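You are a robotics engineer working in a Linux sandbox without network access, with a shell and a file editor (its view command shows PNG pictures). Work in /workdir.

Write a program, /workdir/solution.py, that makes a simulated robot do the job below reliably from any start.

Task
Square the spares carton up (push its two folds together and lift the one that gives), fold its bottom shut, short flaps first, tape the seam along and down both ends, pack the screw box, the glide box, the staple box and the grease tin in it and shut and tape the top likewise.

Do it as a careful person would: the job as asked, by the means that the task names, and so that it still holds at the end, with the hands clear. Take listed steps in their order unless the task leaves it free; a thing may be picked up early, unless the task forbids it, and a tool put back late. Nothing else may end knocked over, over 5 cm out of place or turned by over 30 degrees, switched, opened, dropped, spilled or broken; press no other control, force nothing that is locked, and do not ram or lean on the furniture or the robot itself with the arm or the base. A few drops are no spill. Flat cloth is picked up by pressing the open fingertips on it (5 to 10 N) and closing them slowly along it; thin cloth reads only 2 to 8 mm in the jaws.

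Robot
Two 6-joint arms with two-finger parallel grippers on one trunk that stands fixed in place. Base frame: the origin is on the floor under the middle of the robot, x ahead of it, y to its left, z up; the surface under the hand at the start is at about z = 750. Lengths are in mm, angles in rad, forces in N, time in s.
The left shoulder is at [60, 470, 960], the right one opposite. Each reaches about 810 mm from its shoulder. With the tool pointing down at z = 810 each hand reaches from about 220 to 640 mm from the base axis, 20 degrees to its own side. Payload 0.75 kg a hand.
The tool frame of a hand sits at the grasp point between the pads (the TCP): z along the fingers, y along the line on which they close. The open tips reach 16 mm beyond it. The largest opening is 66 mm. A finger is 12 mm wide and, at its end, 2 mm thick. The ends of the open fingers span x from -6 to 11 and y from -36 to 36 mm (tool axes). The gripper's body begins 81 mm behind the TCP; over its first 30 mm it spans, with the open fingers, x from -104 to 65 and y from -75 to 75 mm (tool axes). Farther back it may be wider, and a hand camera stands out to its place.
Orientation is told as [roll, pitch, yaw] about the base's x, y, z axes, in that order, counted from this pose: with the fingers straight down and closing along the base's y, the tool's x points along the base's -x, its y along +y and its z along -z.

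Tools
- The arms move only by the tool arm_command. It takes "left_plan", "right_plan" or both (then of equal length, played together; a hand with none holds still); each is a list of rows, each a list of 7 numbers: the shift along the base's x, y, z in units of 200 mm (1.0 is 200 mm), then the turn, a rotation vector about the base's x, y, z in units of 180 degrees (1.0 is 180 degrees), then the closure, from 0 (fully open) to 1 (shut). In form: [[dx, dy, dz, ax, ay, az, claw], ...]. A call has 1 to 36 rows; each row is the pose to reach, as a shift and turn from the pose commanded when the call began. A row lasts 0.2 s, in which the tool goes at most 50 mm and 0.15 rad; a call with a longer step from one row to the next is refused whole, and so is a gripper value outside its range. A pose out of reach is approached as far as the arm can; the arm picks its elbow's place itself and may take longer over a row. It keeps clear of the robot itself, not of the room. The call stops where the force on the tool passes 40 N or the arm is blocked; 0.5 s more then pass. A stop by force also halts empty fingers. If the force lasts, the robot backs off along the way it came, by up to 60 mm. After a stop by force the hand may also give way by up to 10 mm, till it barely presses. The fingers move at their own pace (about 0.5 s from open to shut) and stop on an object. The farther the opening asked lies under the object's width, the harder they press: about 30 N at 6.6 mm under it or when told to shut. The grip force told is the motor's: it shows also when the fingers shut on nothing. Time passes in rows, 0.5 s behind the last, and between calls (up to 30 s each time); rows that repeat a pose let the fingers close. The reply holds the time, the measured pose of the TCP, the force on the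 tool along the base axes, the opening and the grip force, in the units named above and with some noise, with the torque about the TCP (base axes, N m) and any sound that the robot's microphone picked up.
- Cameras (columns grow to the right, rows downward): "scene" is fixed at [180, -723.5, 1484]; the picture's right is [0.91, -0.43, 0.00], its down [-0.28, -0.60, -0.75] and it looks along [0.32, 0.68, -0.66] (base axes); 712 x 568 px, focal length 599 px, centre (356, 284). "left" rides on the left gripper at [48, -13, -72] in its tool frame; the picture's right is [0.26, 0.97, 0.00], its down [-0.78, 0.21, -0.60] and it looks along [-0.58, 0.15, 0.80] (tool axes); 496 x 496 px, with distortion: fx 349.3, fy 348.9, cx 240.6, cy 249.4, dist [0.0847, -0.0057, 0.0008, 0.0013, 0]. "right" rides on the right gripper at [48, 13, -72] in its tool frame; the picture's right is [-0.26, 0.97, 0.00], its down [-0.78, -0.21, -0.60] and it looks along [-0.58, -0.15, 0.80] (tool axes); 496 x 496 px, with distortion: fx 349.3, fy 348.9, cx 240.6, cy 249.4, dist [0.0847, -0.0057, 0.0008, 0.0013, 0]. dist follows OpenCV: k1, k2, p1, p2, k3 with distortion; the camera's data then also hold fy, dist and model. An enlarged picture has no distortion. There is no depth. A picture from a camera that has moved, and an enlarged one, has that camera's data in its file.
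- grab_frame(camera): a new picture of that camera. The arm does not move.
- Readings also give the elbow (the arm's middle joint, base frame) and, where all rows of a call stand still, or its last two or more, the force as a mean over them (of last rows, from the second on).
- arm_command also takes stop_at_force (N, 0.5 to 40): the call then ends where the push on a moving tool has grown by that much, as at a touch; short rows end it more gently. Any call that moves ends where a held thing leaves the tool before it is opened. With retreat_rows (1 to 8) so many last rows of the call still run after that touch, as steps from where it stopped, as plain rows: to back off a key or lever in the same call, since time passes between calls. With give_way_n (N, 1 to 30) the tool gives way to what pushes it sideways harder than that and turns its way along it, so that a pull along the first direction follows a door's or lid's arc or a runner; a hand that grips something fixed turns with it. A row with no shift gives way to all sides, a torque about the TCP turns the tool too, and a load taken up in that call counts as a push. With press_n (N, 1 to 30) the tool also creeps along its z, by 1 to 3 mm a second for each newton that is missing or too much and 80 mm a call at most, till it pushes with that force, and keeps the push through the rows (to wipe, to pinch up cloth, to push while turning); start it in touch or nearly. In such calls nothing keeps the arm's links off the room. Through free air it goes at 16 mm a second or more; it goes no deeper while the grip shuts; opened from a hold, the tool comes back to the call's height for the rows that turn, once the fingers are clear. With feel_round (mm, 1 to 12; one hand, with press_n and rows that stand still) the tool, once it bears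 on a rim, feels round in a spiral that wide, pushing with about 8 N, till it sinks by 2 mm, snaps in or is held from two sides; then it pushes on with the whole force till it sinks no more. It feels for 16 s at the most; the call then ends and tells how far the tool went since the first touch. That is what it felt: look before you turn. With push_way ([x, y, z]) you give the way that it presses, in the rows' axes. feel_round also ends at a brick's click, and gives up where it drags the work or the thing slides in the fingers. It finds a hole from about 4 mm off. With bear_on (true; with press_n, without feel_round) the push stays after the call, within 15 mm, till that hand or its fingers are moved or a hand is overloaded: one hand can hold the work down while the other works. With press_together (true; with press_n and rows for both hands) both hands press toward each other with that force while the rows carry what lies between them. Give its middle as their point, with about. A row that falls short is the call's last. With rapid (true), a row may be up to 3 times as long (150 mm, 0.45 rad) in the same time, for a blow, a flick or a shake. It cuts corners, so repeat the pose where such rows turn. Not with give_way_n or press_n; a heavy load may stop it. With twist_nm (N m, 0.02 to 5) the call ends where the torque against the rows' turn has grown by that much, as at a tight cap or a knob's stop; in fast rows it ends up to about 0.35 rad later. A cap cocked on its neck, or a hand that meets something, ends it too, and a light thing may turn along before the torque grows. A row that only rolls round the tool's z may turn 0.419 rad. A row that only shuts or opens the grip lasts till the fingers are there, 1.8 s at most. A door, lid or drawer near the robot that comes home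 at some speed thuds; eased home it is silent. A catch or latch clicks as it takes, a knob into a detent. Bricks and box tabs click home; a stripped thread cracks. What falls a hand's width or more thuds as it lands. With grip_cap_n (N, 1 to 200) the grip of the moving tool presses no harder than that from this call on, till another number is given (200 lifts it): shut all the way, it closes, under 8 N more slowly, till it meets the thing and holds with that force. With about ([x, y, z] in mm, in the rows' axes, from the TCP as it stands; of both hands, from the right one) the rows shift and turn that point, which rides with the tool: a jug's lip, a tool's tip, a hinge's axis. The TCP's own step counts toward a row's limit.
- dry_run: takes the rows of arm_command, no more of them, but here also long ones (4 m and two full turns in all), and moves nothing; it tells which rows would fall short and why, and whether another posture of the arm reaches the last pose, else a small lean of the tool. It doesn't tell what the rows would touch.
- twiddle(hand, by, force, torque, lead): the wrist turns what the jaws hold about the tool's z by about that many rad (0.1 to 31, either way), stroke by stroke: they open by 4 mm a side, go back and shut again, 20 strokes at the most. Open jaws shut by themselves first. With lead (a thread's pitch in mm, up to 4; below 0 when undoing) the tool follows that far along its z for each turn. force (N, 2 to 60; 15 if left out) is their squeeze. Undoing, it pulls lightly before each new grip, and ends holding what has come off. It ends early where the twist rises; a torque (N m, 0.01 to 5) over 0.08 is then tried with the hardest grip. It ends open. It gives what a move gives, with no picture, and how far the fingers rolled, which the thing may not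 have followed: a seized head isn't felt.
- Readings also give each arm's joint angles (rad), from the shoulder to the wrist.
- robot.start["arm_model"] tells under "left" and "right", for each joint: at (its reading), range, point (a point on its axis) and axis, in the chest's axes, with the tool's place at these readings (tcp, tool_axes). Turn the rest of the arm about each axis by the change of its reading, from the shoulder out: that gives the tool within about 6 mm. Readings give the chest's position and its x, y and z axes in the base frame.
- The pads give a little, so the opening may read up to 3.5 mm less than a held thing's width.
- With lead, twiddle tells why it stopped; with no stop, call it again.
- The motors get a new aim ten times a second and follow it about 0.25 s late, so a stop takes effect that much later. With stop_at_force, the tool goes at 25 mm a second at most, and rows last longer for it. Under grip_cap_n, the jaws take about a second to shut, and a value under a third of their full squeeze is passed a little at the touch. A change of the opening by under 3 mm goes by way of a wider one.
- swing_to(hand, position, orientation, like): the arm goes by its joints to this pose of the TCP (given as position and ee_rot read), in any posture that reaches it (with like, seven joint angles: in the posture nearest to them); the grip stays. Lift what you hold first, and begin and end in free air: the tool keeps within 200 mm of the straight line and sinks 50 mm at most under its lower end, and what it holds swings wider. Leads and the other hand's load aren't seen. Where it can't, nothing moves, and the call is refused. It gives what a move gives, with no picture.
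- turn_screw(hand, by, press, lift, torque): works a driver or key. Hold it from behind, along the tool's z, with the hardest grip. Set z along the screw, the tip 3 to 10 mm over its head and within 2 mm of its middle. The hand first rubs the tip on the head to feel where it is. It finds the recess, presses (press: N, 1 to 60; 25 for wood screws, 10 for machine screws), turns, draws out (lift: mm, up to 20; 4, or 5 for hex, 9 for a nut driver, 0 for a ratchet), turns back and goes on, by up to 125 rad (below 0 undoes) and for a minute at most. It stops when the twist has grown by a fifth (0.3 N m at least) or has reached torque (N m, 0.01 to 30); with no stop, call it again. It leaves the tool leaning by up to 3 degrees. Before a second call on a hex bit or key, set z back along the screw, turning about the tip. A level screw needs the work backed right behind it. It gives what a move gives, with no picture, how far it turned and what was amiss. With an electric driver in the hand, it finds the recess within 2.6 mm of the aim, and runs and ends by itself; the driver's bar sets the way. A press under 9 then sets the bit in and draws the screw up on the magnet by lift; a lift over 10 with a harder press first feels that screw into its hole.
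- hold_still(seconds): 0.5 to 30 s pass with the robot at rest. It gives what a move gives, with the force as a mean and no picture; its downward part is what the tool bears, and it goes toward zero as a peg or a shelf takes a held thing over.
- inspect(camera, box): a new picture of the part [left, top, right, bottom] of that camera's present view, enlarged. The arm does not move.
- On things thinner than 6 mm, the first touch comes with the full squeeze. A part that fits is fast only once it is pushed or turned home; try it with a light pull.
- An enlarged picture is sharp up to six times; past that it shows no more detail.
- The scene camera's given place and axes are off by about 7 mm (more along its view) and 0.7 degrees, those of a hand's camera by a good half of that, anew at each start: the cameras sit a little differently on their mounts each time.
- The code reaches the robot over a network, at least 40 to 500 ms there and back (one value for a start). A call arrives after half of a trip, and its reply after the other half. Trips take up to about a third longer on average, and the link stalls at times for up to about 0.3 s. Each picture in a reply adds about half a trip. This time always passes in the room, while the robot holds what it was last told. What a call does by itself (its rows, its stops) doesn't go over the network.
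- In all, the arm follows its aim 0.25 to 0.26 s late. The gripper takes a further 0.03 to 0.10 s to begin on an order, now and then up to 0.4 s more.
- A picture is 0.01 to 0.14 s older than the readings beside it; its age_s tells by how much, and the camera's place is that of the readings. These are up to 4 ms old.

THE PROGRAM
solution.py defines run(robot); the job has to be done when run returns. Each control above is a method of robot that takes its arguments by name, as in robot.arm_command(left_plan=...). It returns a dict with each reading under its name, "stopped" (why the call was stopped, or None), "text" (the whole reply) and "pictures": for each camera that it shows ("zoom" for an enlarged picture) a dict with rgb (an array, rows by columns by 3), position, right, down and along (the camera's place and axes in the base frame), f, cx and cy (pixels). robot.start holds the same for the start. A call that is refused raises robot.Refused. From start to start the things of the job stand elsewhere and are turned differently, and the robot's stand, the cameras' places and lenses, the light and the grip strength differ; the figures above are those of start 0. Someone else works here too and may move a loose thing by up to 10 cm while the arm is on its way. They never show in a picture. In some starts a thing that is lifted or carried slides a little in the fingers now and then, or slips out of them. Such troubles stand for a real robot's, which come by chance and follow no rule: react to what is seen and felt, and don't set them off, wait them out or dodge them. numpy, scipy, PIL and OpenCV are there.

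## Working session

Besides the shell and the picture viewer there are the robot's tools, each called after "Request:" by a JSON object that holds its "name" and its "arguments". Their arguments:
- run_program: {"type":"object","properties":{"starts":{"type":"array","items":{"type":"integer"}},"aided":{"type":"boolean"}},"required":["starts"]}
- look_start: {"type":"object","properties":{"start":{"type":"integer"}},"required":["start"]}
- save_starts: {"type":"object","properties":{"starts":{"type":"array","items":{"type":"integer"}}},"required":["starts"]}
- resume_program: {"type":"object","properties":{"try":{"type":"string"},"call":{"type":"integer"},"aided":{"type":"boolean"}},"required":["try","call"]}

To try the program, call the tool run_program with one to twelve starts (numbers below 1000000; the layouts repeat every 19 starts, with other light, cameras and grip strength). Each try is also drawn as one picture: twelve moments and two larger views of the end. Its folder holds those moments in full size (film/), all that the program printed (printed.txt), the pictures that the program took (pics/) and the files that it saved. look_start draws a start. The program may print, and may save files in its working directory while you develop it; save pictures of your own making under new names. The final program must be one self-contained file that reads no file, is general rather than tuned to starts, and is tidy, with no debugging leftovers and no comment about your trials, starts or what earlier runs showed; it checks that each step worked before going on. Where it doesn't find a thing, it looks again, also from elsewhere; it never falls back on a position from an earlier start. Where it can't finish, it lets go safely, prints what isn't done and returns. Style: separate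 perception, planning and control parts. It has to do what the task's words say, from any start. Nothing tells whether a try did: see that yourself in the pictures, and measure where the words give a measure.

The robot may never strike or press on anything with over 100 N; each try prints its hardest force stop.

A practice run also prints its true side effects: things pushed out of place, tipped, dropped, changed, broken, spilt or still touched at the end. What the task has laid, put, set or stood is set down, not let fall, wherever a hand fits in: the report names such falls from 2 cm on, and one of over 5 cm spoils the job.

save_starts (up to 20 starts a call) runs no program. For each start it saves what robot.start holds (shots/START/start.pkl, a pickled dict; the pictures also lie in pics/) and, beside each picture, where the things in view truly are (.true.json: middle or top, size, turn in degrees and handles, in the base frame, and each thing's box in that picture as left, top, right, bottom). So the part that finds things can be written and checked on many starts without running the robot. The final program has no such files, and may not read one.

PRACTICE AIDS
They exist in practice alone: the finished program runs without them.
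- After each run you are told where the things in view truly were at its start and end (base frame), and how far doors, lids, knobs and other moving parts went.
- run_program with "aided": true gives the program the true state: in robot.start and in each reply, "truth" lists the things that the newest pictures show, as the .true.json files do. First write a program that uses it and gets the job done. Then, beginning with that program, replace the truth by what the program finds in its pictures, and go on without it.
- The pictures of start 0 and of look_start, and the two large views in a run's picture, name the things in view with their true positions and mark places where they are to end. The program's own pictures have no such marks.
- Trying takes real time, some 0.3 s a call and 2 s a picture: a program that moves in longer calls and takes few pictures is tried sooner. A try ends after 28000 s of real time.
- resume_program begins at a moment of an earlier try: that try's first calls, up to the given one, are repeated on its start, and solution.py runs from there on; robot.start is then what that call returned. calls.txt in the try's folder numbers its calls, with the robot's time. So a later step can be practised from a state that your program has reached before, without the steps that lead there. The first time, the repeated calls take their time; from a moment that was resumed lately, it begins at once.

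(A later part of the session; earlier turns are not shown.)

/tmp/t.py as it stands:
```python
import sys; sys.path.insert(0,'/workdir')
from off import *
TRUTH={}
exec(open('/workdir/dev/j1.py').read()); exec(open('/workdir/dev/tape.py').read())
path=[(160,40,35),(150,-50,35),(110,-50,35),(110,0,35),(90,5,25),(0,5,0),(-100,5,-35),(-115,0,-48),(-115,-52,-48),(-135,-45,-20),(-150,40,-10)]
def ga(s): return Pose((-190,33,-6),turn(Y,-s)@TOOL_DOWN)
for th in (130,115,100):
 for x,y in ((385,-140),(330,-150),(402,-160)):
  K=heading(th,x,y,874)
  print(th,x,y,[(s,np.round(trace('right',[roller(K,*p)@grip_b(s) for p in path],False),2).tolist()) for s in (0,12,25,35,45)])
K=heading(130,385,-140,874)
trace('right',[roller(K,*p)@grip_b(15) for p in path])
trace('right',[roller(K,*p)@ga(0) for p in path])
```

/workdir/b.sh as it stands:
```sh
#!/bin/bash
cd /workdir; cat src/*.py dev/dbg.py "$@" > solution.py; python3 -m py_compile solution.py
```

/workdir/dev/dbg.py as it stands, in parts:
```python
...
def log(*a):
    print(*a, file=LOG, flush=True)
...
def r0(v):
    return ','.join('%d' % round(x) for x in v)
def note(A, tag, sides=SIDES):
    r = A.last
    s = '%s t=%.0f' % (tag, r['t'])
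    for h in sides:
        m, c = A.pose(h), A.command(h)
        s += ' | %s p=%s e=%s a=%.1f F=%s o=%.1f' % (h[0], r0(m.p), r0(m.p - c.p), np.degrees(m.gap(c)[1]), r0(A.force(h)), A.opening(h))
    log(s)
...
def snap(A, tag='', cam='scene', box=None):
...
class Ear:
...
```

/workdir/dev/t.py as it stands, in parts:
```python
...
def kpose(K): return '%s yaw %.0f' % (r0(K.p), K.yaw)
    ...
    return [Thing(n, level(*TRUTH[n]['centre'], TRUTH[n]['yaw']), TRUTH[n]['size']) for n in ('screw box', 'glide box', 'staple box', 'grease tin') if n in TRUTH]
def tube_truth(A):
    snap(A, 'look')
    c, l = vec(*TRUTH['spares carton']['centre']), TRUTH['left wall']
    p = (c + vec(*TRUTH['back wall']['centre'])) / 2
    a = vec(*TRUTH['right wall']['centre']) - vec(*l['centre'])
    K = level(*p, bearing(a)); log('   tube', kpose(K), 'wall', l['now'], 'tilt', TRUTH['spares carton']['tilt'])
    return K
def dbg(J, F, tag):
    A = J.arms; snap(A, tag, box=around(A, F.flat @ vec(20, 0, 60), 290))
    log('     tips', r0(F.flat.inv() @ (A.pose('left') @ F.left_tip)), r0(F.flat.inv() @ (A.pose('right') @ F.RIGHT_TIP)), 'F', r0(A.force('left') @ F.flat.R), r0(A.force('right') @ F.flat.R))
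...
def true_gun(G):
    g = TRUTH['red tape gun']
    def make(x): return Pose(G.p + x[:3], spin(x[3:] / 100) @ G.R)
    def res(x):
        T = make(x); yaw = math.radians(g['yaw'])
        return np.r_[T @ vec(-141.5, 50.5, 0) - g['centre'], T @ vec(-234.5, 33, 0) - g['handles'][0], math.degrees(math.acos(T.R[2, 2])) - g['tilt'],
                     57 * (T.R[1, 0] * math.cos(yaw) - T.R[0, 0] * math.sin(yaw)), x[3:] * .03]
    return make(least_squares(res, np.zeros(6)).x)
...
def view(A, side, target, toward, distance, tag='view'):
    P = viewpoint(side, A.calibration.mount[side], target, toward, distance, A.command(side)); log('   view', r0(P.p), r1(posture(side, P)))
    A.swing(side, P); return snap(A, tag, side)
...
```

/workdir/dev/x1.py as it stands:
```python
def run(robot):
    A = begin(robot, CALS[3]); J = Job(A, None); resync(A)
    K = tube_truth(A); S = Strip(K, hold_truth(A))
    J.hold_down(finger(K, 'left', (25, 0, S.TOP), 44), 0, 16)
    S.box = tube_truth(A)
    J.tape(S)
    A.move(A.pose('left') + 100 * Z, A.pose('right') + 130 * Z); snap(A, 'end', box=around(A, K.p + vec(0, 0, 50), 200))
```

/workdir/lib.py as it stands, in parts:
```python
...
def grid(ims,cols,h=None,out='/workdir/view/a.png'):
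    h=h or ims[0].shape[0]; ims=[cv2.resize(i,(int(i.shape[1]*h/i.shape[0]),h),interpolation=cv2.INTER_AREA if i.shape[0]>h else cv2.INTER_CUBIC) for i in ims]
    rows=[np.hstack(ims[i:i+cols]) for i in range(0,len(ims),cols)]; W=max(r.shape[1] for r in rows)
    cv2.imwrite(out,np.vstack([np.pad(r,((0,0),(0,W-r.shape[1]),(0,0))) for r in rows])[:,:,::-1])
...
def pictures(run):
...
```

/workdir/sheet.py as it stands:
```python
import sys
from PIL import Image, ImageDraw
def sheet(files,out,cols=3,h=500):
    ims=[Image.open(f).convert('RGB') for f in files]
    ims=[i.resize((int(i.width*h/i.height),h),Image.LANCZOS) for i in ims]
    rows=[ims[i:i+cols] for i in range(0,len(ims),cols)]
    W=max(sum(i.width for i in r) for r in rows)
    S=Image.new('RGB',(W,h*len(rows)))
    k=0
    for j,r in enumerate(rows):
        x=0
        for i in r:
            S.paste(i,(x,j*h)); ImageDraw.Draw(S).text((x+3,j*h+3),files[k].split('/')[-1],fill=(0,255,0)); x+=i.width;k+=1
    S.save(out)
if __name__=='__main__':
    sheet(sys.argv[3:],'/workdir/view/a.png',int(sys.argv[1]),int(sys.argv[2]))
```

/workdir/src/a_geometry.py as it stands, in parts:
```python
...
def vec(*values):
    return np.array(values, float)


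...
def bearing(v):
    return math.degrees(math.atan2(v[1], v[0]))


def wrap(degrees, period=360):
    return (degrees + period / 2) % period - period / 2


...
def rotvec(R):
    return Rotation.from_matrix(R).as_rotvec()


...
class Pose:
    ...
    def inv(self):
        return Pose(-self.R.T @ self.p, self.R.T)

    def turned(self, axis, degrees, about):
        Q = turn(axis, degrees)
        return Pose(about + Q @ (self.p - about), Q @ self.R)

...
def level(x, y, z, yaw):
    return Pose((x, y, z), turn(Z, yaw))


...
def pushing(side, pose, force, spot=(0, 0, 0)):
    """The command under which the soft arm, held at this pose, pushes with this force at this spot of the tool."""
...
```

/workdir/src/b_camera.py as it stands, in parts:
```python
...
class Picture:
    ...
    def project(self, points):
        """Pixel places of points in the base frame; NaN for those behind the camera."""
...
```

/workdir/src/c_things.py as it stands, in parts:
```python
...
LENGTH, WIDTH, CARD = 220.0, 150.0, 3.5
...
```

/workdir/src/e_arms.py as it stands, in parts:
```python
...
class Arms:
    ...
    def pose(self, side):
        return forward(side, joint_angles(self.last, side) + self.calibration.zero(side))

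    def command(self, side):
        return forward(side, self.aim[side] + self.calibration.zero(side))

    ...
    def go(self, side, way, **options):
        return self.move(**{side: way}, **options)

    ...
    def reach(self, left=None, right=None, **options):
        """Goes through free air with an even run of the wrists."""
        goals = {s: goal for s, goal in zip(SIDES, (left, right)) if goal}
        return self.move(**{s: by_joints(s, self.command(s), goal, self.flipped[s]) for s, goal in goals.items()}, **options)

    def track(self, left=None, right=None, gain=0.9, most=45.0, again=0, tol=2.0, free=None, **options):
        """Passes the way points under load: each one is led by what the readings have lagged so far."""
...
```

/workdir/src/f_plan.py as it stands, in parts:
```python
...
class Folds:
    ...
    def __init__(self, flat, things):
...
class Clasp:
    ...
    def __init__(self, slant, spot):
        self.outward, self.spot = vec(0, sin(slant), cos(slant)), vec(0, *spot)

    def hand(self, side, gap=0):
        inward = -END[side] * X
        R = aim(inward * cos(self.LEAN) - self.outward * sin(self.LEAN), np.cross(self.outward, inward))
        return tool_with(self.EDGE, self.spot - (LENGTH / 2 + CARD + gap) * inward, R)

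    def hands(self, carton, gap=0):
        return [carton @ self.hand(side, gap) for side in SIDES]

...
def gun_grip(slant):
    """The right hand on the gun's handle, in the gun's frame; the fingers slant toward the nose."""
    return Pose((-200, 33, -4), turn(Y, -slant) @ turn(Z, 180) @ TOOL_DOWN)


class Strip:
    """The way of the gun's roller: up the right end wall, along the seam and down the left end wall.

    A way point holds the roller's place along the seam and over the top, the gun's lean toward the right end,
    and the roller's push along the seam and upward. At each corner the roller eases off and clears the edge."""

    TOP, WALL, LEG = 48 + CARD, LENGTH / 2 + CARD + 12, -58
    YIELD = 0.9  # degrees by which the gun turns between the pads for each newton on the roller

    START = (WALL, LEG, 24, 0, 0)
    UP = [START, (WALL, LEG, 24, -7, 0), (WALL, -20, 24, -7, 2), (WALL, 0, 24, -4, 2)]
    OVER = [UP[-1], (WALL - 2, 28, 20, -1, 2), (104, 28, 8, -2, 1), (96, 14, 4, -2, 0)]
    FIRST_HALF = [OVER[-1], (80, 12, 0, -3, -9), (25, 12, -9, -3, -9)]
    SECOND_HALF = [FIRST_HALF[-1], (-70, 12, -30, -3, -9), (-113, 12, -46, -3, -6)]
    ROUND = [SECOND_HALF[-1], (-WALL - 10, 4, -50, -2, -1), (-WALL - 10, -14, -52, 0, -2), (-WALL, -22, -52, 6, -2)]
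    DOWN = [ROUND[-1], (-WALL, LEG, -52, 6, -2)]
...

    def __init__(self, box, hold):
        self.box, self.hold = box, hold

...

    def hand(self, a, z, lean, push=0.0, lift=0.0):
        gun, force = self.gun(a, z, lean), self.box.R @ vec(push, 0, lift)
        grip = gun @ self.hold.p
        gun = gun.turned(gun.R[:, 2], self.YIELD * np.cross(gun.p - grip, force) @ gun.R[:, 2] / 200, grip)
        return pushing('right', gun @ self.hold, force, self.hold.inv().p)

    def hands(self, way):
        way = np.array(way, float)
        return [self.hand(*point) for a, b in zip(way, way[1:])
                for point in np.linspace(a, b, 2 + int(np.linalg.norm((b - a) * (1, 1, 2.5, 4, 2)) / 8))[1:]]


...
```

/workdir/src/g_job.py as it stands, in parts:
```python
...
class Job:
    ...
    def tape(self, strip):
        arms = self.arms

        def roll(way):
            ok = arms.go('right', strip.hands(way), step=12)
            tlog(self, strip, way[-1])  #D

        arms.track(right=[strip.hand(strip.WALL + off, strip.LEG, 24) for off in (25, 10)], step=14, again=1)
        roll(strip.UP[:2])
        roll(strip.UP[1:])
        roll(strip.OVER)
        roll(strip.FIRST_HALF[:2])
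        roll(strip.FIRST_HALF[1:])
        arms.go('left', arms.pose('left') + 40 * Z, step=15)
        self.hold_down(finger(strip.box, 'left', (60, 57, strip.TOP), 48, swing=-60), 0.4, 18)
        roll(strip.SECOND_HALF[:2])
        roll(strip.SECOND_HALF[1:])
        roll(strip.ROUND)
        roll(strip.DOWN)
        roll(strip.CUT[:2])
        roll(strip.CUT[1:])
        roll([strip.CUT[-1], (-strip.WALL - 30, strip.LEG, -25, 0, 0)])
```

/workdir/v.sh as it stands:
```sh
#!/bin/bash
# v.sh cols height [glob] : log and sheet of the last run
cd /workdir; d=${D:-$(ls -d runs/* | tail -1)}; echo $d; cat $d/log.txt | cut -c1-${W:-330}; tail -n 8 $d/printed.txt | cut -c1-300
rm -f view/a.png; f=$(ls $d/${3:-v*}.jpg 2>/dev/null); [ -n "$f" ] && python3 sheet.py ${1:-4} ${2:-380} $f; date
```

View /workdir/view/a.png

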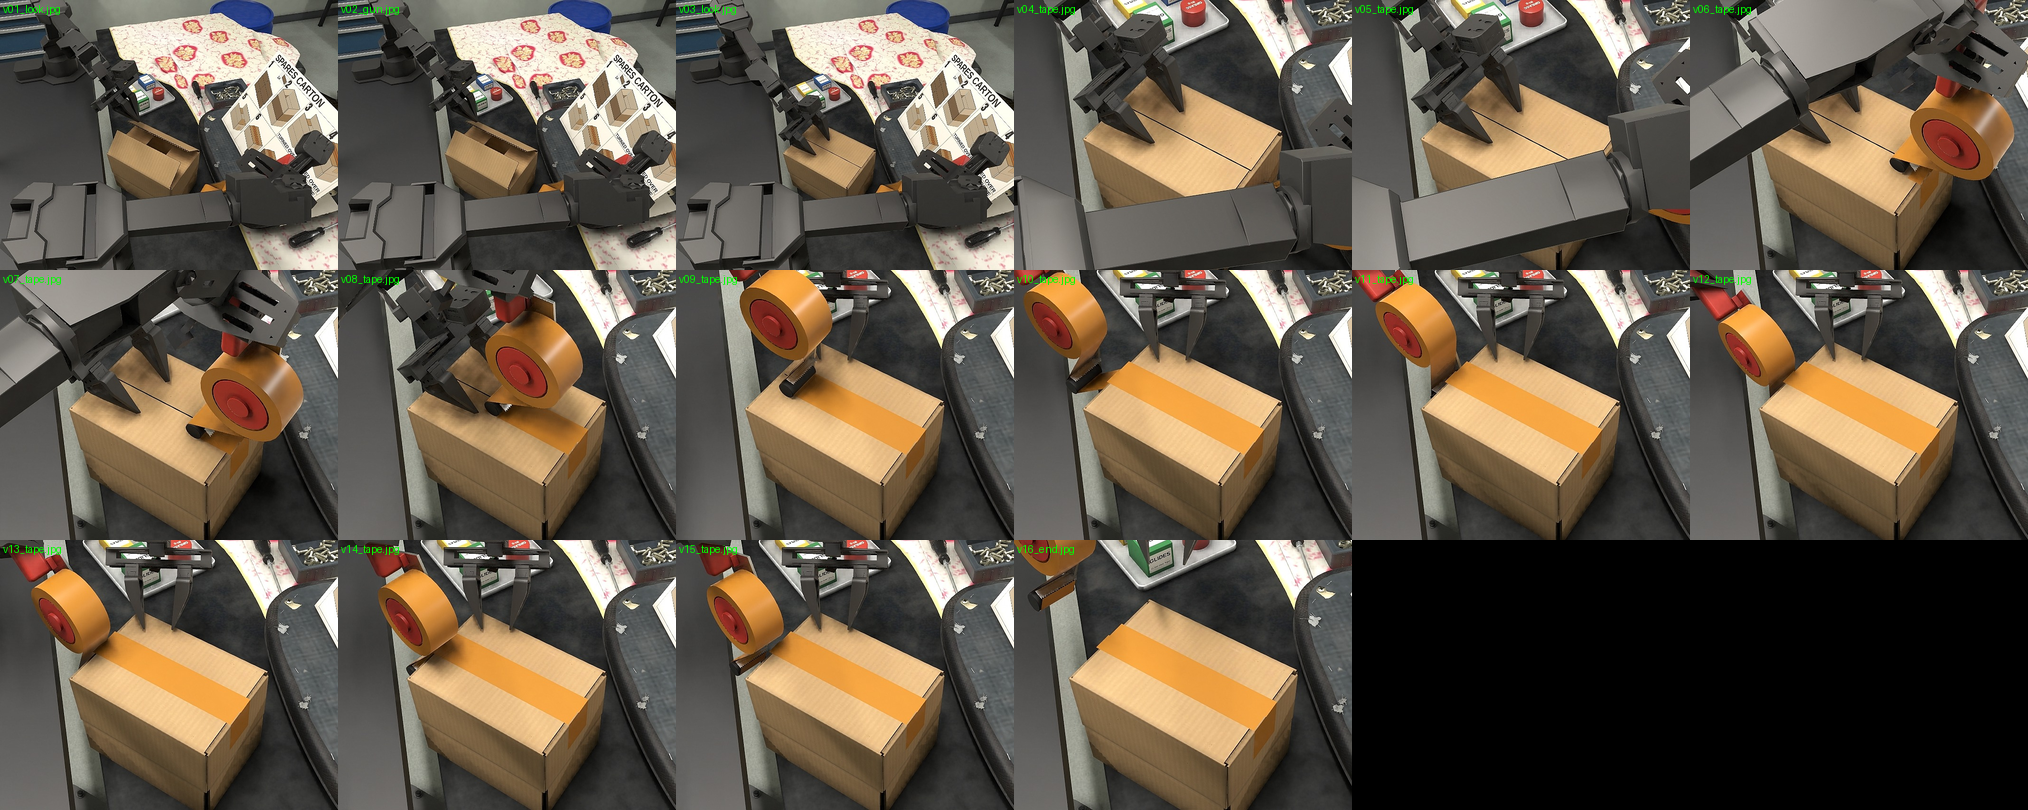

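```bash
cd /workdir; python3 - <<'E'
s=open('src/f_plan.py').read()
a=s.index('    YIELD = 0.9'); b=s.index('    def __init__(self, box, hold)')
s=s[:a]+'''    YIELD = vec(-0.7, 0, 1.1)  # degrees by which the gun turns between the pads for each newton across it

    START = (WALL, LEG, 24, 0, 0)
    UP = [START, (WALL, LEG, 24, -6.5, 0), (WALL, -20, 24, -6.5, 1), (WALL, 2, 24, -4, 1)]
    OVER = [UP[-1], (WALL, 30, 18, -1, 1), (112, 26, 0, 0, 0), (104, 16, -6, 0, 0)]
    FIRST_HALF = [OVER[-1], (92, 12, -9, -0.5, -9), (20, 12, -9, -0.5, -9)]
    SECOND_HALF = [FIRST_HALF[-1], (-92, 12, -9, -0.5, -9), (-104, 12, -9, -0.5, -6)]
    ROUND = [SECOND_HALF[-1], (-116, 20, -12, 0, 0), (-WALL - 14, 16, -50, 0, 0), (-WALL - 10, -10, -54, 0, 0), (-WALL, -14, -54, 6.5, 0)]
    DOWN = [ROUND[-1], (-WALL, LEG, -54, 6.5, 0)]
    CUT = [DOWN[-1], (-WALL, LEG, -42, 6, 0), (-WALL, LEG, -30, 5, 0)]

'''+s[b:]
s=s.replace('''        gun = gun.turned(gun.R[:, 2], self.YIELD * np.cross(gun.p - grip, force) @ gun.R[:, 2] / 200, grip)
''','''        across = np.cross(gun.p - grip, force) @ gun.R[:, 2] / 200
        gun = gun.turned(gun.R @ self.YIELD, np.linalg.norm(self.YIELD) * across, grip)
''')
open('src/f_plan.py','w').write(s)
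E
sed -i "s/(-strip.WALL - 30, strip.LEG, -25, 0, 0)/(-strip.WALL - 30, strip.LEG, -30, 0, 0)/" src/g_job.py
cat >> dev/x1.py <<'E'
    A.reach(right=S.hand(120, 80, 0), claw={'left': 0}); view(A, 'left', K @ vec(-113, 0, 10), K.R @ vec(1, 0, -0.9), 230)
E
./b.sh dev/t.py dev/x1.py && echo built
```

```text
built
```

Request:
{"name": "resume_program", "arguments": {"try": "060_start3", "call": 121, "aided": true}}

```text
start 3: the program crashed; ended at 237 s after 6 calls; force stops 0; side effects: tape gun is still touched; tape gun does not stay where it was left; picture: runs/062_start3/film.png
truly, at the start (base frame, mm): spares carton middle [350.0, -94.0, 752.0], turned -89.0 degrees; screw box middle [411.0, 369.0, 771.0], turned -161.0 degrees; spares carton inside top [308.0, -95.0, 828.0], turned -89.0 degrees; glide box middle [358.0, 240.0, 781.0], turned -161.0 degrees; staple box middle [324.0, 336.0, 768.0], turned -161.0 degrees; grease tin middle [445.0, 270.0, 774.0], turned -161.0 degrees; spares carton left bottom flap middle [267.0, -61.0, 758.0], turned to 0.0 degrees (shut 90.0, open 0.0); spares carton left wall middle [349.0, -59.0, 758.0], turned to 2.0 degrees (shut 90.0, open 0.0); spares carton front bottom flap middle [264.0, -96.0, 752.0], turned to 0.0 degrees (shut 90.0, open 0.0); picking tray middle [384.0, 304.0, 757.0], turned -161.0 degrees; spares carton left top flap middle [431.0, -57.0, 758.0], turned to 0.0 degrees (shut 90.0, open 0.0); spares carton front top flap middle [436.0, -92.0, 752.0], turned to 0.0 degrees (shut 90.0, open 0.0); spares carton back bottom flap middle [268.0, -246.0, 761.0], turned to 0.0 degrees (shut 90.0, open 0.0); spares carton back wall middle [354.0, -244.0, 761.0], turned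 to 178.0 degrees (shut 90.0, open 0.0); spares carton right bottom flap middle [272.0, -281.0, 754.0], turned to -0.0 degrees (shut 90.0, open 0.0); spares carton right wall middle [355.0, -279.0, 754.0], turned to 2.0 degrees (shut 90.0, open 0.0)
truly, at the end (base frame, mm): spares carton middle [281.0, -205.0, 874.0], turned -47.0 degrees; screw box middle [411.0, 369.0, 771.0], turned -161.0 degrees; glide box middle [358.0, 240.0, 781.0], turned -161.0 degrees; staple box middle [324.0, 336.0, 768.0], turned -161.0 degrees; grease tin middle [445.0, 270.0, 774.0], turned -161.0 degrees; red tape gun middle [522.0, -378.0, 995.0], turned 135.0 degrees; spares carton front bottom flap middle [302.0, -186.0, 948.0], turned to 47.4 degrees (shut 90.0, open 0.0); spares carton back bottom flap middle [375.0, -121.0, 948.0], turned to 46.9 degrees (shut 90.0, open 0.0); spares carton left bottom flap middle [288.0, -99.0, 918.0], turned to 90.8 degrees (shut 90.0, open 0.0); spares carton right bottom flap middle [389.0, -207.0, 918.0], turned to 90.2 degrees (shut 90.0, open 0.0); spares carton back wall middle [396.0, -102.0, 874.0], turned to 90.8 degrees (shut 90.0, open 0.0); spares carton right wall middle [414.0, -236.0, 874.0], turned to 89.2 degrees (shut 90.0, open 0.0); spares carton front top flap middle [282.0, -204.0, 788.0], turned to 0.9 degrees (shut 90.0, open 0.0); spares carton back top flap middle [395.0, -103.0, 788.0], turned to 1.4 degrees (shut 90.0, open 0.0); carton leaflet middle [720.0, -210.0, 963.0], turned -90.0 degrees; spares carton right top flap middle [414.0, -236.0, 792.0], turned to -0.0 degrees (shut 90.0, open 0.0)
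truly, parts that move: spares carton left bottom flap turns from 90 (shut) to 0 (open) degrees: 0 at the start, 0 to 90.8 on the way, 90.8 at the end; spares carton left wall turns from 90 (shut) to 0 (open) degrees: 2 at the start, 2 to 2 on the way, 2 at the end; spares carton front bottom flap turns from 90 (shut) to 0 (open) degrees: 0 at the start, 0 to 47.4 on the way, 47.4 at the end; spares carton left top flap turns from 90 (shut) to 0 (open) degrees: 0 at the start, 0 to 0 on the way, 0 at the end; spares carton front top flap turns from 90 (shut) to 0 (open) degrees: 0 at the start, 0 to 0.9 on the way, 0.9 at the end; spares carton back bottom flap turns from 90 (shut) to 0 (open) degrees: 0 at the start, 0 to 46.9 on the way, 46.9 at the end; spares carton back wall turns from 90 (shut) to 0 (open) degrees: 178 at the start, 90.8 to 178 on the way, 90.8 at the end; spares carton right bottom flap turns from 90 (shut) to 0 (open) degrees: -0 at the start, -0 to 90.2 on the way, 90.2 at the end
Traceback (most recent call last):
  File "solution.py", line 970, in run
    K = tube_truth(A); S = Strip(K, hold_truth(A))
  File "solution.py", line 924, in tube_truth
    c, l = vec(*TRUTH['spares carton']['centre']), TRUTH['left wall']
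                                                   ~~~~~^^^^^^^^^^^^^
KeyError: 'left wall'
```

```bash
cd /workdir; W=200 ./v.sh 4 400 'v1[2-9]*' | grep -v '  snap'
```

```text
runs/062_start3
  File "solution.py", line 970, in run
    K = tube_truth(A); S = Strip(K, hold_truth(A))
  File "solution.py", line 924, in tube_truth
    c, l = vec(*TRUTH['spares carton']['centre']), TRUTH['left wall']
                                                   ~~~~~^^^^^^^^^^^^^
KeyError: 'left wall'
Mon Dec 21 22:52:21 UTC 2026
```

View /workdir/view/a.png

```text
The path /workdir/view/a.png does not exist. Please provide a valid path.
```

```bash
cd /workdir; python3 - <<'E'
s=open('dev/t.py').read()
a=s.index('def tube_truth'); b=s.index('def dbg(')
s=s[:a]+'''def tube_truth(A):
    snap(A, 'look'); now = {t['name'].replace('spares carton ', ''): t for t in Ear.last['truth']}
    if 'left wall' in now and 'right wall' in now:
        l, r = (vec(*now[n]['centre']) for n in ('left wall', 'right wall')); K = level(*(l + r) / 2, bearing(r - l))
    else:
        c, b = TRUTH['spares carton'], TRUTH['back wall']; K = level(*(vec(*c['centre']) + vec(*b['centre'])) / 2, wrap(c['yaw'] + 70, 180) - 70)
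    log('   tube', kpose(K)); return K
'''+s[b:]
open('dev/t.py','w').write(s)
E
./b.sh dev/t.py dev/x1.py && echo built
```

```text
built
```

Request:
{"name": "resume_program", "arguments": {"try": "060_start3", "call": 121, "aided": true}}

```text
start 3: the program ran to its end; ended at 306 s after 49 calls; force stops 0; side effects: tape gun is still touched; picture: runs/063_start3/film.png
truly, at the start (base frame, mm): spares carton middle [350.0, -94.0, 752.0], turned -89.0 degrees; screw box middle [411.0, 369.0, 771.0], turned -161.0 degrees; spares carton inside top [308.0, -95.0, 828.0], turned -89.0 degrees; glide box middle [358.0, 240.0, 781.0], turned -161.0 degrees; staple box middle [324.0, 336.0, 768.0], turned -161.0 degrees; grease tin middle [445.0, 270.0, 774.0], turned -161.0 degrees; spares carton left bottom flap middle [267.0, -61.0, 758.0], turned to 0.0 degrees (shut 90.0, open 0.0); spares carton left wall middle [349.0, -59.0, 758.0], turned to 2.0 degrees (shut 90.0, open 0.0); spares carton front bottom flap middle [264.0, -96.0, 752.0], turned to 0.0 degrees (shut 90.0, open 0.0); picking tray middle [384.0, 304.0, 757.0], turned -161.0 degrees; spares carton left top flap middle [431.0, -57.0, 758.0], turned to 0.0 degrees (shut 90.0, open 0.0); spares carton front top flap middle [436.0, -92.0, 752.0], turned to 0.0 degrees (shut 90.0, open 0.0); spares carton back bottom flap middle [268.0, -246.0, 761.0], turned to 0.0 degrees (shut 90.0, open 0.0); spares carton back wall middle [354.0, -244.0, 761.0], turned to 178.0 degrees (shut 90.0, open 0.0); spares carton right bottom flap middle [272.0, -281.0, 754.0], turned to -0.0 degrees (shut 90.0, open 0.0); spares carton right wall middle [355.0, -279.0, 754.0], turned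 to 2.0 degrees (shut 90.0, open 0.0)
truly, at the end (base frame, mm): spares carton middle [282.0, -204.0, 874.0], turned -47.0 degrees; spares carton inside top [338.0, -152.0, 916.0], turned -47.0 degrees; glide box middle [358.0, 240.0, 781.0], turned -161.0 degrees; staple box middle [324.0, 336.0, 768.0], turned -161.0 degrees; grease tin middle [445.0, 270.0, 774.0], turned -161.0 degrees; red tape gun middle [450.0, -277.0, 1129.0], turned 112.0 degrees; spares carton left wall middle [263.0, -70.0, 874.0], turned to 89.2 degrees (shut 90.0, open 0.0); spares carton left bottom flap middle [289.0, -99.0, 918.0], turned to 90.8 degrees (shut 90.0, open 0.0); spares carton left top flap middle [263.0, -70.0, 792.0], turned to -0.0 degrees (shut 90.0, open 0.0); spares carton front bottom flap middle [310.0, -178.0, 922.0], turned to 90.3 degrees (shut 90.0, open 0.0); spares carton back bottom flap middle [368.0, -127.0, 922.0], turned to 90.4 degrees (shut 90.0, open 0.0); spares carton back wall middle [396.0, -101.0, 874.0], turned to 90.8 degrees (shut 90.0, open 0.0); spares carton front top flap middle [282.0, -204.0, 788.0], turned to 0.3 degrees (shut 90.0, open 0.0); spares carton back top flap middle [395.0, -102.0, 788.0], turned to 1.9 degrees (shut 90.0, open 0.0); spares carton right bottom flap middle [389.0, -206.0, 918.0], turned to 90.9 degrees (shut 90.0, open 0.0); spares carton right wall middle [415.0, -235.0, 874.0], turned to 89.2 degrees (shut 90.0, open 0.0)
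truly, parts that move: spares carton left bottom flap turns from 90 (shut) to 0 (open) degrees: 0 at the start, 0 to 90.8 on the way, 90.8 at the end; spares carton left wall turns from 90 (shut) to 0 (open) degrees: 2 at the start, 2 to 89.2 on the way, 89.2 at the end; spares carton front bottom flap turns from 90 (shut) to 0 (open) degrees: 0 at the start, 0 to 90.4 on the way, 90.3 at the end; spares carton left top flap turns from 90 (shut) to 0 (open) degrees: 0 at the start, 0 to 0 on the way, -0 at the end; spares carton front top flap turns from 90 (shut) to 0 (open) degrees: 0 at the start, 0 to 1 on the way, 0.3 at the end; spares carton back bottom flap turns from 90 (shut) to 0 (open) degrees: 0 at the start, 0 to 90.4 on the way, 90.4 at the end; spares carton back wall turns from 90 (shut) to 0 (open) degrees: 178 at the start, 90.8 to 178 on the way, 90.8 at the end; spares carton right bottom flap turns from 90 (shut) to 0 (open) degrees: -0 at the start, -0 to 90.9 on the way, 90.9 at the end
```

```bash
cd /workdir; W=200 ./v.sh 4 400 'v1[2-9]*' | grep -v '  snap'
```

```text
runs/063_start3
   tube 338,-154,874 yaw -47
H [-203.1, 32.1, -17.5] [2.6, -1.0, 0.5]
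   tube 338,-154,874 yaw -47
     want 126,-58,24,-6,0 read 102,0,-47 TRUE 125,0,-65 lean 22 yaw -1.9 tilt 2.0 F -2,-9,-8 M [-0.0, 0.2, 1.2] slip 0,0,8 left -25,2,0 2,-1,17
      ~ 253.7 heard: rip
     want 126,2,24,-4,1 read 101,4,12 TRUE 125,0,-7 lean 22 yaw 0.4 tilt 1.1 F 4,2,-10 M [-0.0, 0.4, 0.4] slip -3,-1,9 left -25,2,0 3,-2,16
     want 104,16,-6,0,0 read 110,-4,14 TRUE 116,10,7 lean -8 yaw -2.8 tilt -3.0 F 4,11,3 M [-0.1, -0.2, 0.0] slip 3,3,2 left -25,2,0 3,0,15
      ~ 260.0 heard: rip
     want 92,12,-9,0,-9 read 109,-9,10 TRUE 116,4,4 lean -12 yaw 0.6 tilt -2.0 F 5,10,8 M [-0.1, 0.0, 0.6] slip 1,3,2 left -25,2,0 3,-1,16
      ~ 263.4 heard: rip
     want 20,12,-9,0,-9 read 25,-1,14 TRUE 55,4,10 lean -17 yaw 2.9 tilt -0.0 F 3,-6,2 M [-0.1, 0.3, 0.3] slip -2,1,8 left -24,3,0 2,0,17
      ~ 273.4 heard: rip
      ~ 277.2 heard: rip, rip
     want -92,12,-9,0,-9 read -89,-1,14 TRUE -60,5,9 lean -17 yaw 3.7 tilt 0.1 F 5,-6,4 M [-0.2, 0.0, 0.3] slip -3,1,8 left -61,58,1 1,0,21
     want -104,12,-9,0,-6 read -103,1,15 TRUE -73,5,10 lean -17 yaw 3.8 tilt -0.0 F 5,-6,1 M [-0.2, 0.1, 0.2] slip -3,1,8 left -61,58,1 1,0,20
      ~ 287.4 heard: rip, rip
     want -126,-14,-54,6,0 read -115,-5,-11 TRUE -129,-14,-38 lean -50 yaw -10.1 tilt -2.9 F -23,14,-3 M [0.1, -0.0, -1.4] slip 10,-5,-8 left -61,58,0 0,-1,20
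     want -126,-58,-54,6,0 read -111,-4,-49 TRUE -130,-15,-79 lean -49 yaw -12.2 tilt -3.9 F -6,0,0 M [0.3, -0.1, -0.8] slip 13,-7,-9 left -61,58,0 0,0,20
      ~ 293.0 heard: snap
     want -126,-58,-42,6,0 read -109,-4,-43 TRUE -131,-17,-69 lean -40 yaw -11.0 tilt -0.9 F -20,10,-2 M [0.3, -0.0, -0.5] slip 13,-7,-9 left -61,58,0 0,0,20
     want -126,-58,-30,5,0 read -116,-4,-45 TRUE -144,-17,-64 lean -27 yaw -10.6 tilt 0.1 F -19,7,3 M [0.2, -0.1, -0.7] slip 13,-7,-9 left -61,58,0 0,0,21
     want -156,-58,-30,0,0 read -159,-2,-66 TRUE -176,-11,-80 lean -24 yaw -10.8 tilt 1.1 F 10,-9,-8 M [0.0, 0.3, -0.2] slip 9,-5,-5 left -61,58,0 1,0,21
   view 188,7,977 [1.2, 0.2, 1.6, 0.2, 1.0, 0.4]
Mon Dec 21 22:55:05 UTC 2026
```

View /workdir/view/a.png

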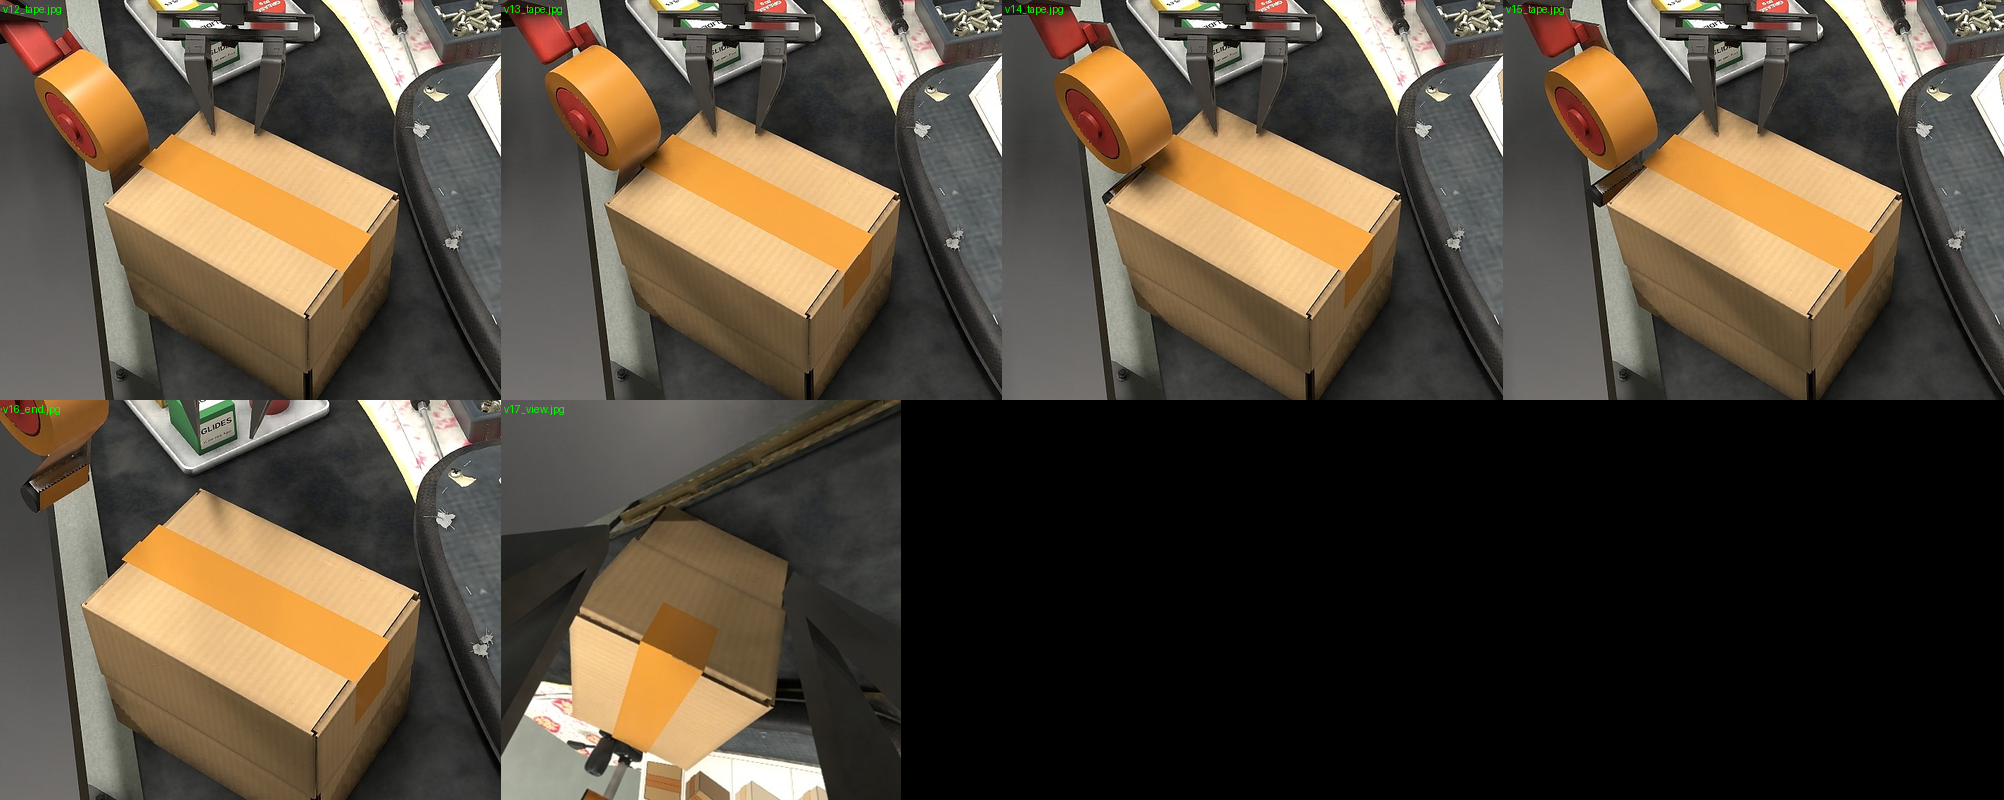

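```bash
cd /workdir; python3 - <<'E'
exec(open('lib.py').read())
P=pictures('063'); K=level(339,-152.5,874,-47.3); out=[]
for p,end in ((P[-1],-1),(P[-2],1)):
    w,z=np.meshgrid(np.arange(-90,90,.5),np.arange(20,-110,-.5))
    uv=p.project(K@np.stack([w*0+end*113.5,w,z+51.5],-1)).astype(np.float32); im=cv2.remap(p.rgb,uv[...,0],uv[...,1],cv2.INTER_LINEAR)
    for d in range(0,100,20): cv2.line(im,(0,40+2*d),(30,40+2*d),(0,255,0)); cv2.putText(im,str(d),(32,44+2*d),0,.4,(0,255,0))
    out.append(im)
grid(out,2,300)
s=open('src/f_plan.py').read()
a=s.index('    TOP, WALL, LEG'); b=s.index('    def __init__(self, box, hold)')
s=s[:a]+'''    TOP, WALL = 48 + CARD, LENGTH / 2 + CARD + 12
    PLAY = vec(-7, 0, 9)  # degrees by which the gun can turn between the pads

    UP = [(WALL, -56, 24, 0, 0), (WALL, -56, 24, -6.5, 0), (WALL, -20, 24, -6.5, 1), (WALL, 2, 24, -4, 1)]
    OVER = [UP[-1], (WALL, 28, 18, -1, 1), (108, 28, 2, -1, 0), (94, 18, -4, -1, 0)]
    FIRST_HALF = [OVER[-1], (80, 12, -9, -1.7, -9), (28, 12, -9, -1.7, -9)]
    SECOND_HALF = [FIRST_HALF[-1], (-85, 12, -9, -1.7, -9), (-100, 12, -9, -1.2, -6)]
    ROUND = [SECOND_HALF[-1], (-116, 20, -12, 0, 0), (-WALL - 14, 16, -50, 0, 0), (-WALL - 10, -12, -54, 0, 0), (-WALL, -18, -54, 6.5, 0)]
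    DOWN = [ROUND[-1], (-WALL, -68, -54, 6.5, 0)]
    CUT = [DOWN[-1], (-WALL, -66, -42, 6, 0), (-WALL, -60, -30, 5, 0)]

'''+s[b:]
a=s.index('    def hand(self, a, z, lean, push'); b=s.index('    def hands(self, way)')
s=s[:a]+'''    def hand(self, a, z, lean, push=0.0, lift=0.0):
        """The gun is canted so that the push holds its handle against the hand, and is led by its play."""
        gun, force = self.gun(a, z, lean), self.box.R @ vec(push, 0, lift)
        gun = gun.turned(gun.R[:, 1], np.interp(lean, (-50, -15), (6, 2)), gun.p)
        grip = gun @ self.hold.p
        torque = np.cross(gun.p - grip, force + 1.7 * Z) @ gun.R[:, 2] / 1000
        gun = gun.turned(gun.R @ self.PLAY, np.linalg.norm(self.PLAY) * math.tanh(torque / 0.8), grip)
        return pushing('right', gun @ self.hold, force, self.hold.inv().p)

'''+s[b:]
open('src/f_plan.py','w').write(s)
s=open('src/g_job.py').read()
s=s.replace("strip.hand(strip.WALL + off, strip.LEG, 24)","strip.hand(strip.WALL + off, *strip.UP[0][1:])").replace("(-strip.WALL - 30, strip.LEG, -30, 0, 0)","(-strip.WALL - 30, -50, -30, 0, 0)")
s=s.rstrip()+'''

    def put_gun(self, gun, hold):
        """Sets the nose down where it lay, and lowers the handle about it."""
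        arms, grip = self.arms, gun @ gun_grip(8)
        nose = gun @ vec(0, 0, -29)
        slant = math.degrees(math.atan2(hold.R[0, 2], -hold.R[2, 2]))
        way = [Pose((gun @ hold).turned(gun.R[:, 1], angle, nose).p, grip.R) for angle in np.linspace(slant - 8, 0, 6)]
        arms.reach(right=way[0] + 180 * Z)
        arms.track(right=[way[0] + 60 * Z, way[0] + 12 * Z], step=20)
        glog(self, hold)  #D
        arms.go('right', way[0], step=6)
        glog(self, hold)  #D
        arms.grip('right', 1, hold=2, grip_cap_n=12)
        arms.go('right', way[1:-1] + [Pose(way[-1].p, grip.R)], step=12, hold=1)
        glog(self, hold)  #D
        arms.grip('right', 0.3, hold=2, grip_cap_n=200)
        arms.go('right', arms.command('right') + 130 * Z, claw={'right': 0})


'''
open('src/g_job.py','w').write(s)
E
cat >> dev/t.py <<'E'
def glog(J, H):
    A = J.arms; snap(A, 'gun', 'right'); note(A, 'put', ['right']); T = true_gun(A.pose('right') @ H.inv()); log('    gun', r0(T.p), r0(np.degrees(rotvec(T.R))), 'hold', r0((T.inv() @ A.pose('right')).p))
E
cat >> dev/x1.py <<'E'
    J.put_gun(level(408, -530, 779, 1) @ Pose((141.5, -50.5, 0)), S.hold); view(A, 'right', vec(410, -540, 780), -Z, 400)
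E
./b.sh dev/t.py dev/x1.py && echo built
```

```text
built
```

View /workdir/view/a.png

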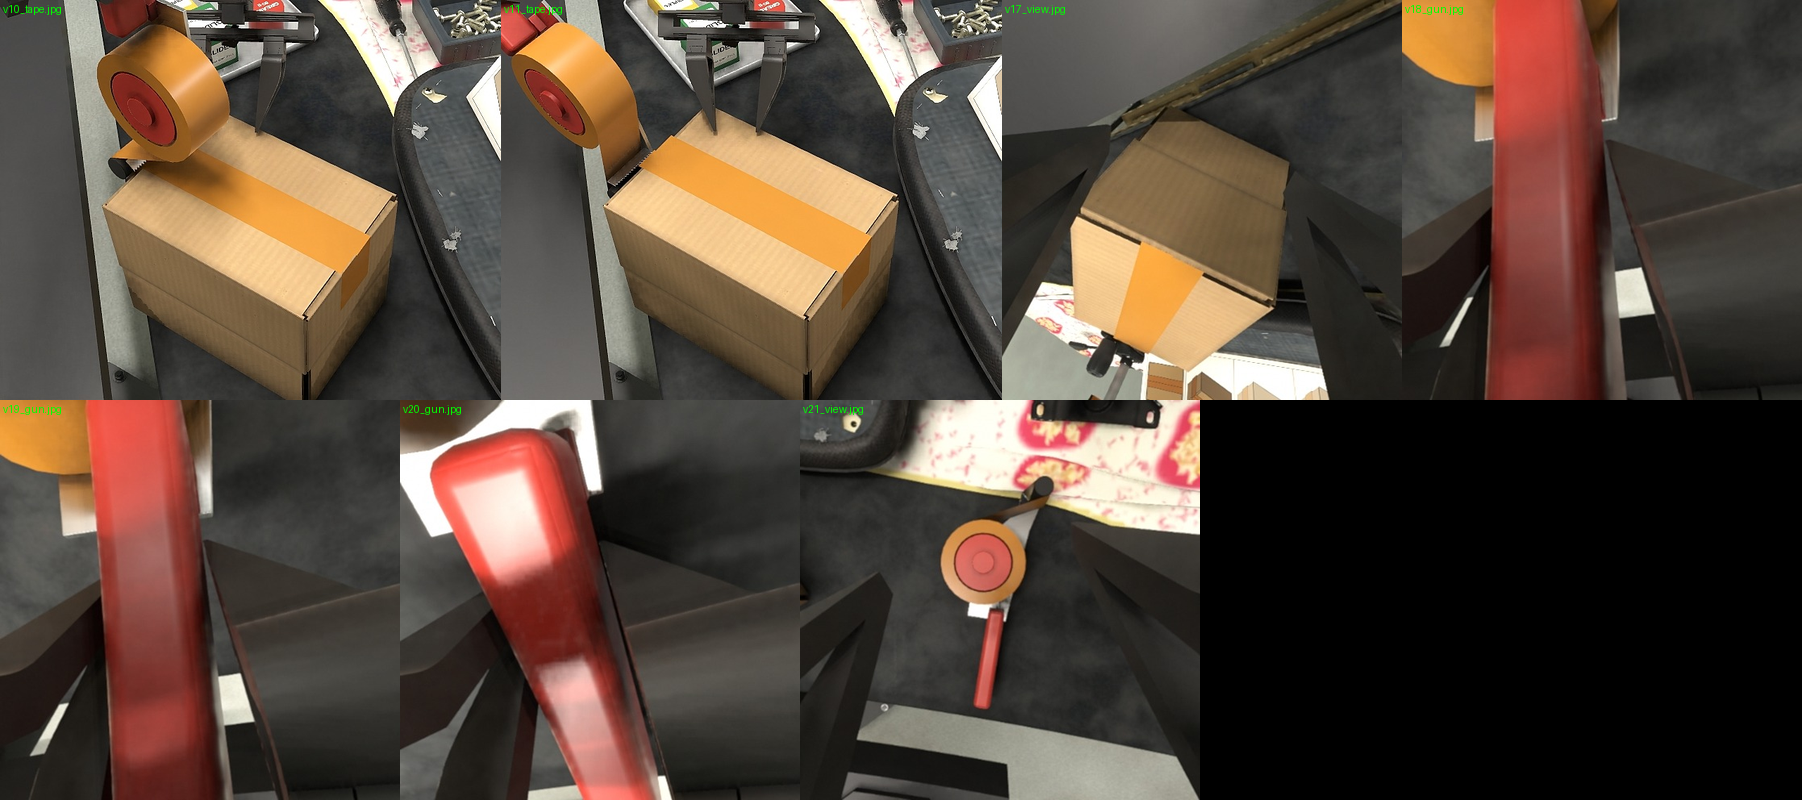

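Request:
{"name": "resume_program", "arguments": {"try": "060_start3", "call": 121, "aided": true}}

```text
start 3: the program ran to its end; ended at 335 s after 64 calls; force stops 0; side effects: none; picture: runs/064_start3/film.png
truly, at the start (base frame, mm): spares carton middle [350.0, -94.0, 752.0], turned -89.0 degrees; screw box middle [411.0, 369.0, 771.0], turned -161.0 degrees; spares carton inside top [308.0, -95.0, 828.0], turned -89.0 degrees; glide box middle [358.0, 240.0, 781.0], turned -161.0 degrees; staple box middle [324.0, 336.0, 768.0], turned -161.0 degrees; grease tin middle [445.0, 270.0, 774.0], turned -161.0 degrees; spares carton left bottom flap middle [267.0, -61.0, 758.0], turned to 0.0 degrees (shut 90.0, open 0.0); spares carton left wall middle [349.0, -59.0, 758.0], turned to 2.0 degrees (shut 90.0, open 0.0); spares carton front bottom flap middle [264.0, -96.0, 752.0], turned to 0.0 degrees (shut 90.0, open 0.0); picking tray middle [384.0, 304.0, 757.0], turned -161.0 degrees; spares carton left top flap middle [431.0, -57.0, 758.0], turned to 0.0 degrees (shut 90.0, open 0.0); spares carton front top flap middle [436.0, -92.0, 752.0], turned to 0.0 degrees (shut 90.0, open 0.0); spares carton back bottom flap middle [268.0, -246.0, 761.0], turned to 0.0 degrees (shut 90.0, open 0.0); spares carton back wall middle [354.0, -244.0, 761.0], turned to 178.0 degrees (shut 90.0, open 0.0); spares carton right bottom flap middle [272.0, -281.0, 754.0], turned to -0.0 degrees (shut 90.0, open 0.0); spares carton right wall middle [355.0, -279.0, 754.0], turned to 2.0 degrees (shut 90.0, open 0.0)
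truly, at the end (base frame, mm): spares carton middle [282.0, -204.0, 874.0], turned -47.0 degrees; screw box middle [411.0, 369.0, 771.0], turned -161.0 degrees; spares carton inside top [338.0, -152.0, 916.0], turned -47.0 degrees; glide box middle [358.0, 240.0, 781.0], turned -161.0 degrees; staple box middle [324.0, 336.0, 768.0], turned -161.0 degrees; grease tin middle [445.0, 270.0, 774.0], turned -161.0 degrees; spares carton left wall middle [263.0, -70.0, 874.0], turned to 89.2 degrees (shut 90.0, open 0.0); spares carton left bottom flap middle [289.0, -99.0, 918.0], turned to 90.7 degrees (shut 90.0, open 0.0); spares carton left top flap middle [263.0, -70.0, 792.0], turned to -0.0 degrees (shut 90.0, open 0.0); spares carton front bottom flap middle [310.0, -178.0, 922.0], turned to 90.3 degrees (shut 90.0, open 0.0); spares carton back bottom flap middle [368.0, -127.0, 922.0], turned to 90.3 degrees (shut 90.0, open 0.0); spares carton back wall middle [396.0, -101.0, 874.0], turned to 90.8 degrees (shut 90.0, open 0.0); spares carton front top flap middle [282.0, -204.0, 788.0], turned to 0.3 degrees (shut 90.0, open 0.0); spares carton back top flap middle [395.0, -102.0, 788.0], turned to 1.8 degrees (shut 90.0, open 0.0); spares carton right bottom flap middle [389.0, -206.0, 918.0], turned to 90.7 degrees (shut 90.0, open 0.0); red tape gun middle [408.0, -536.0, 779.0], turned 0.0 degrees
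truly, parts that move: spares carton left bottom flap turns from 90 (shut) to 0 (open) degrees: 0 at the start, 0 to 90.8 on the way, 90.7 at the end; spares carton left wall turns from 90 (shut) to 0 (open) degrees: 2 at the start, 2 to 89.2 on the way, 89.2 at the end; spares carton front bottom flap turns from 90 (shut) to 0 (open) degrees: 0 at the start, 0 to 90.4 on the way, 90.3 at the end; spares carton left top flap turns from 90 (shut) to 0 (open) degrees: 0 at the start, 0 to 0 on the way, -0 at the end; spares carton front top flap turns from 90 (shut) to 0 (open) degrees: 0 at the start, -0.3 to 1 on the way, 0.3 at the end; spares carton back bottom flap turns from 90 (shut) to 0 (open) degrees: 0 at the start, 0 to 90.4 on the way, 90.3 at the end; spares carton back wall turns from 90 (shut) to 0 (open) degrees: 178 at the start, 90.8 to 178 on the way, 90.8 at the end; spares carton right bottom flap turns from 90 (shut) to 0 (open) degrees: -0 at the start, -0 to 90.7 on the way, 90.7 at the end
```

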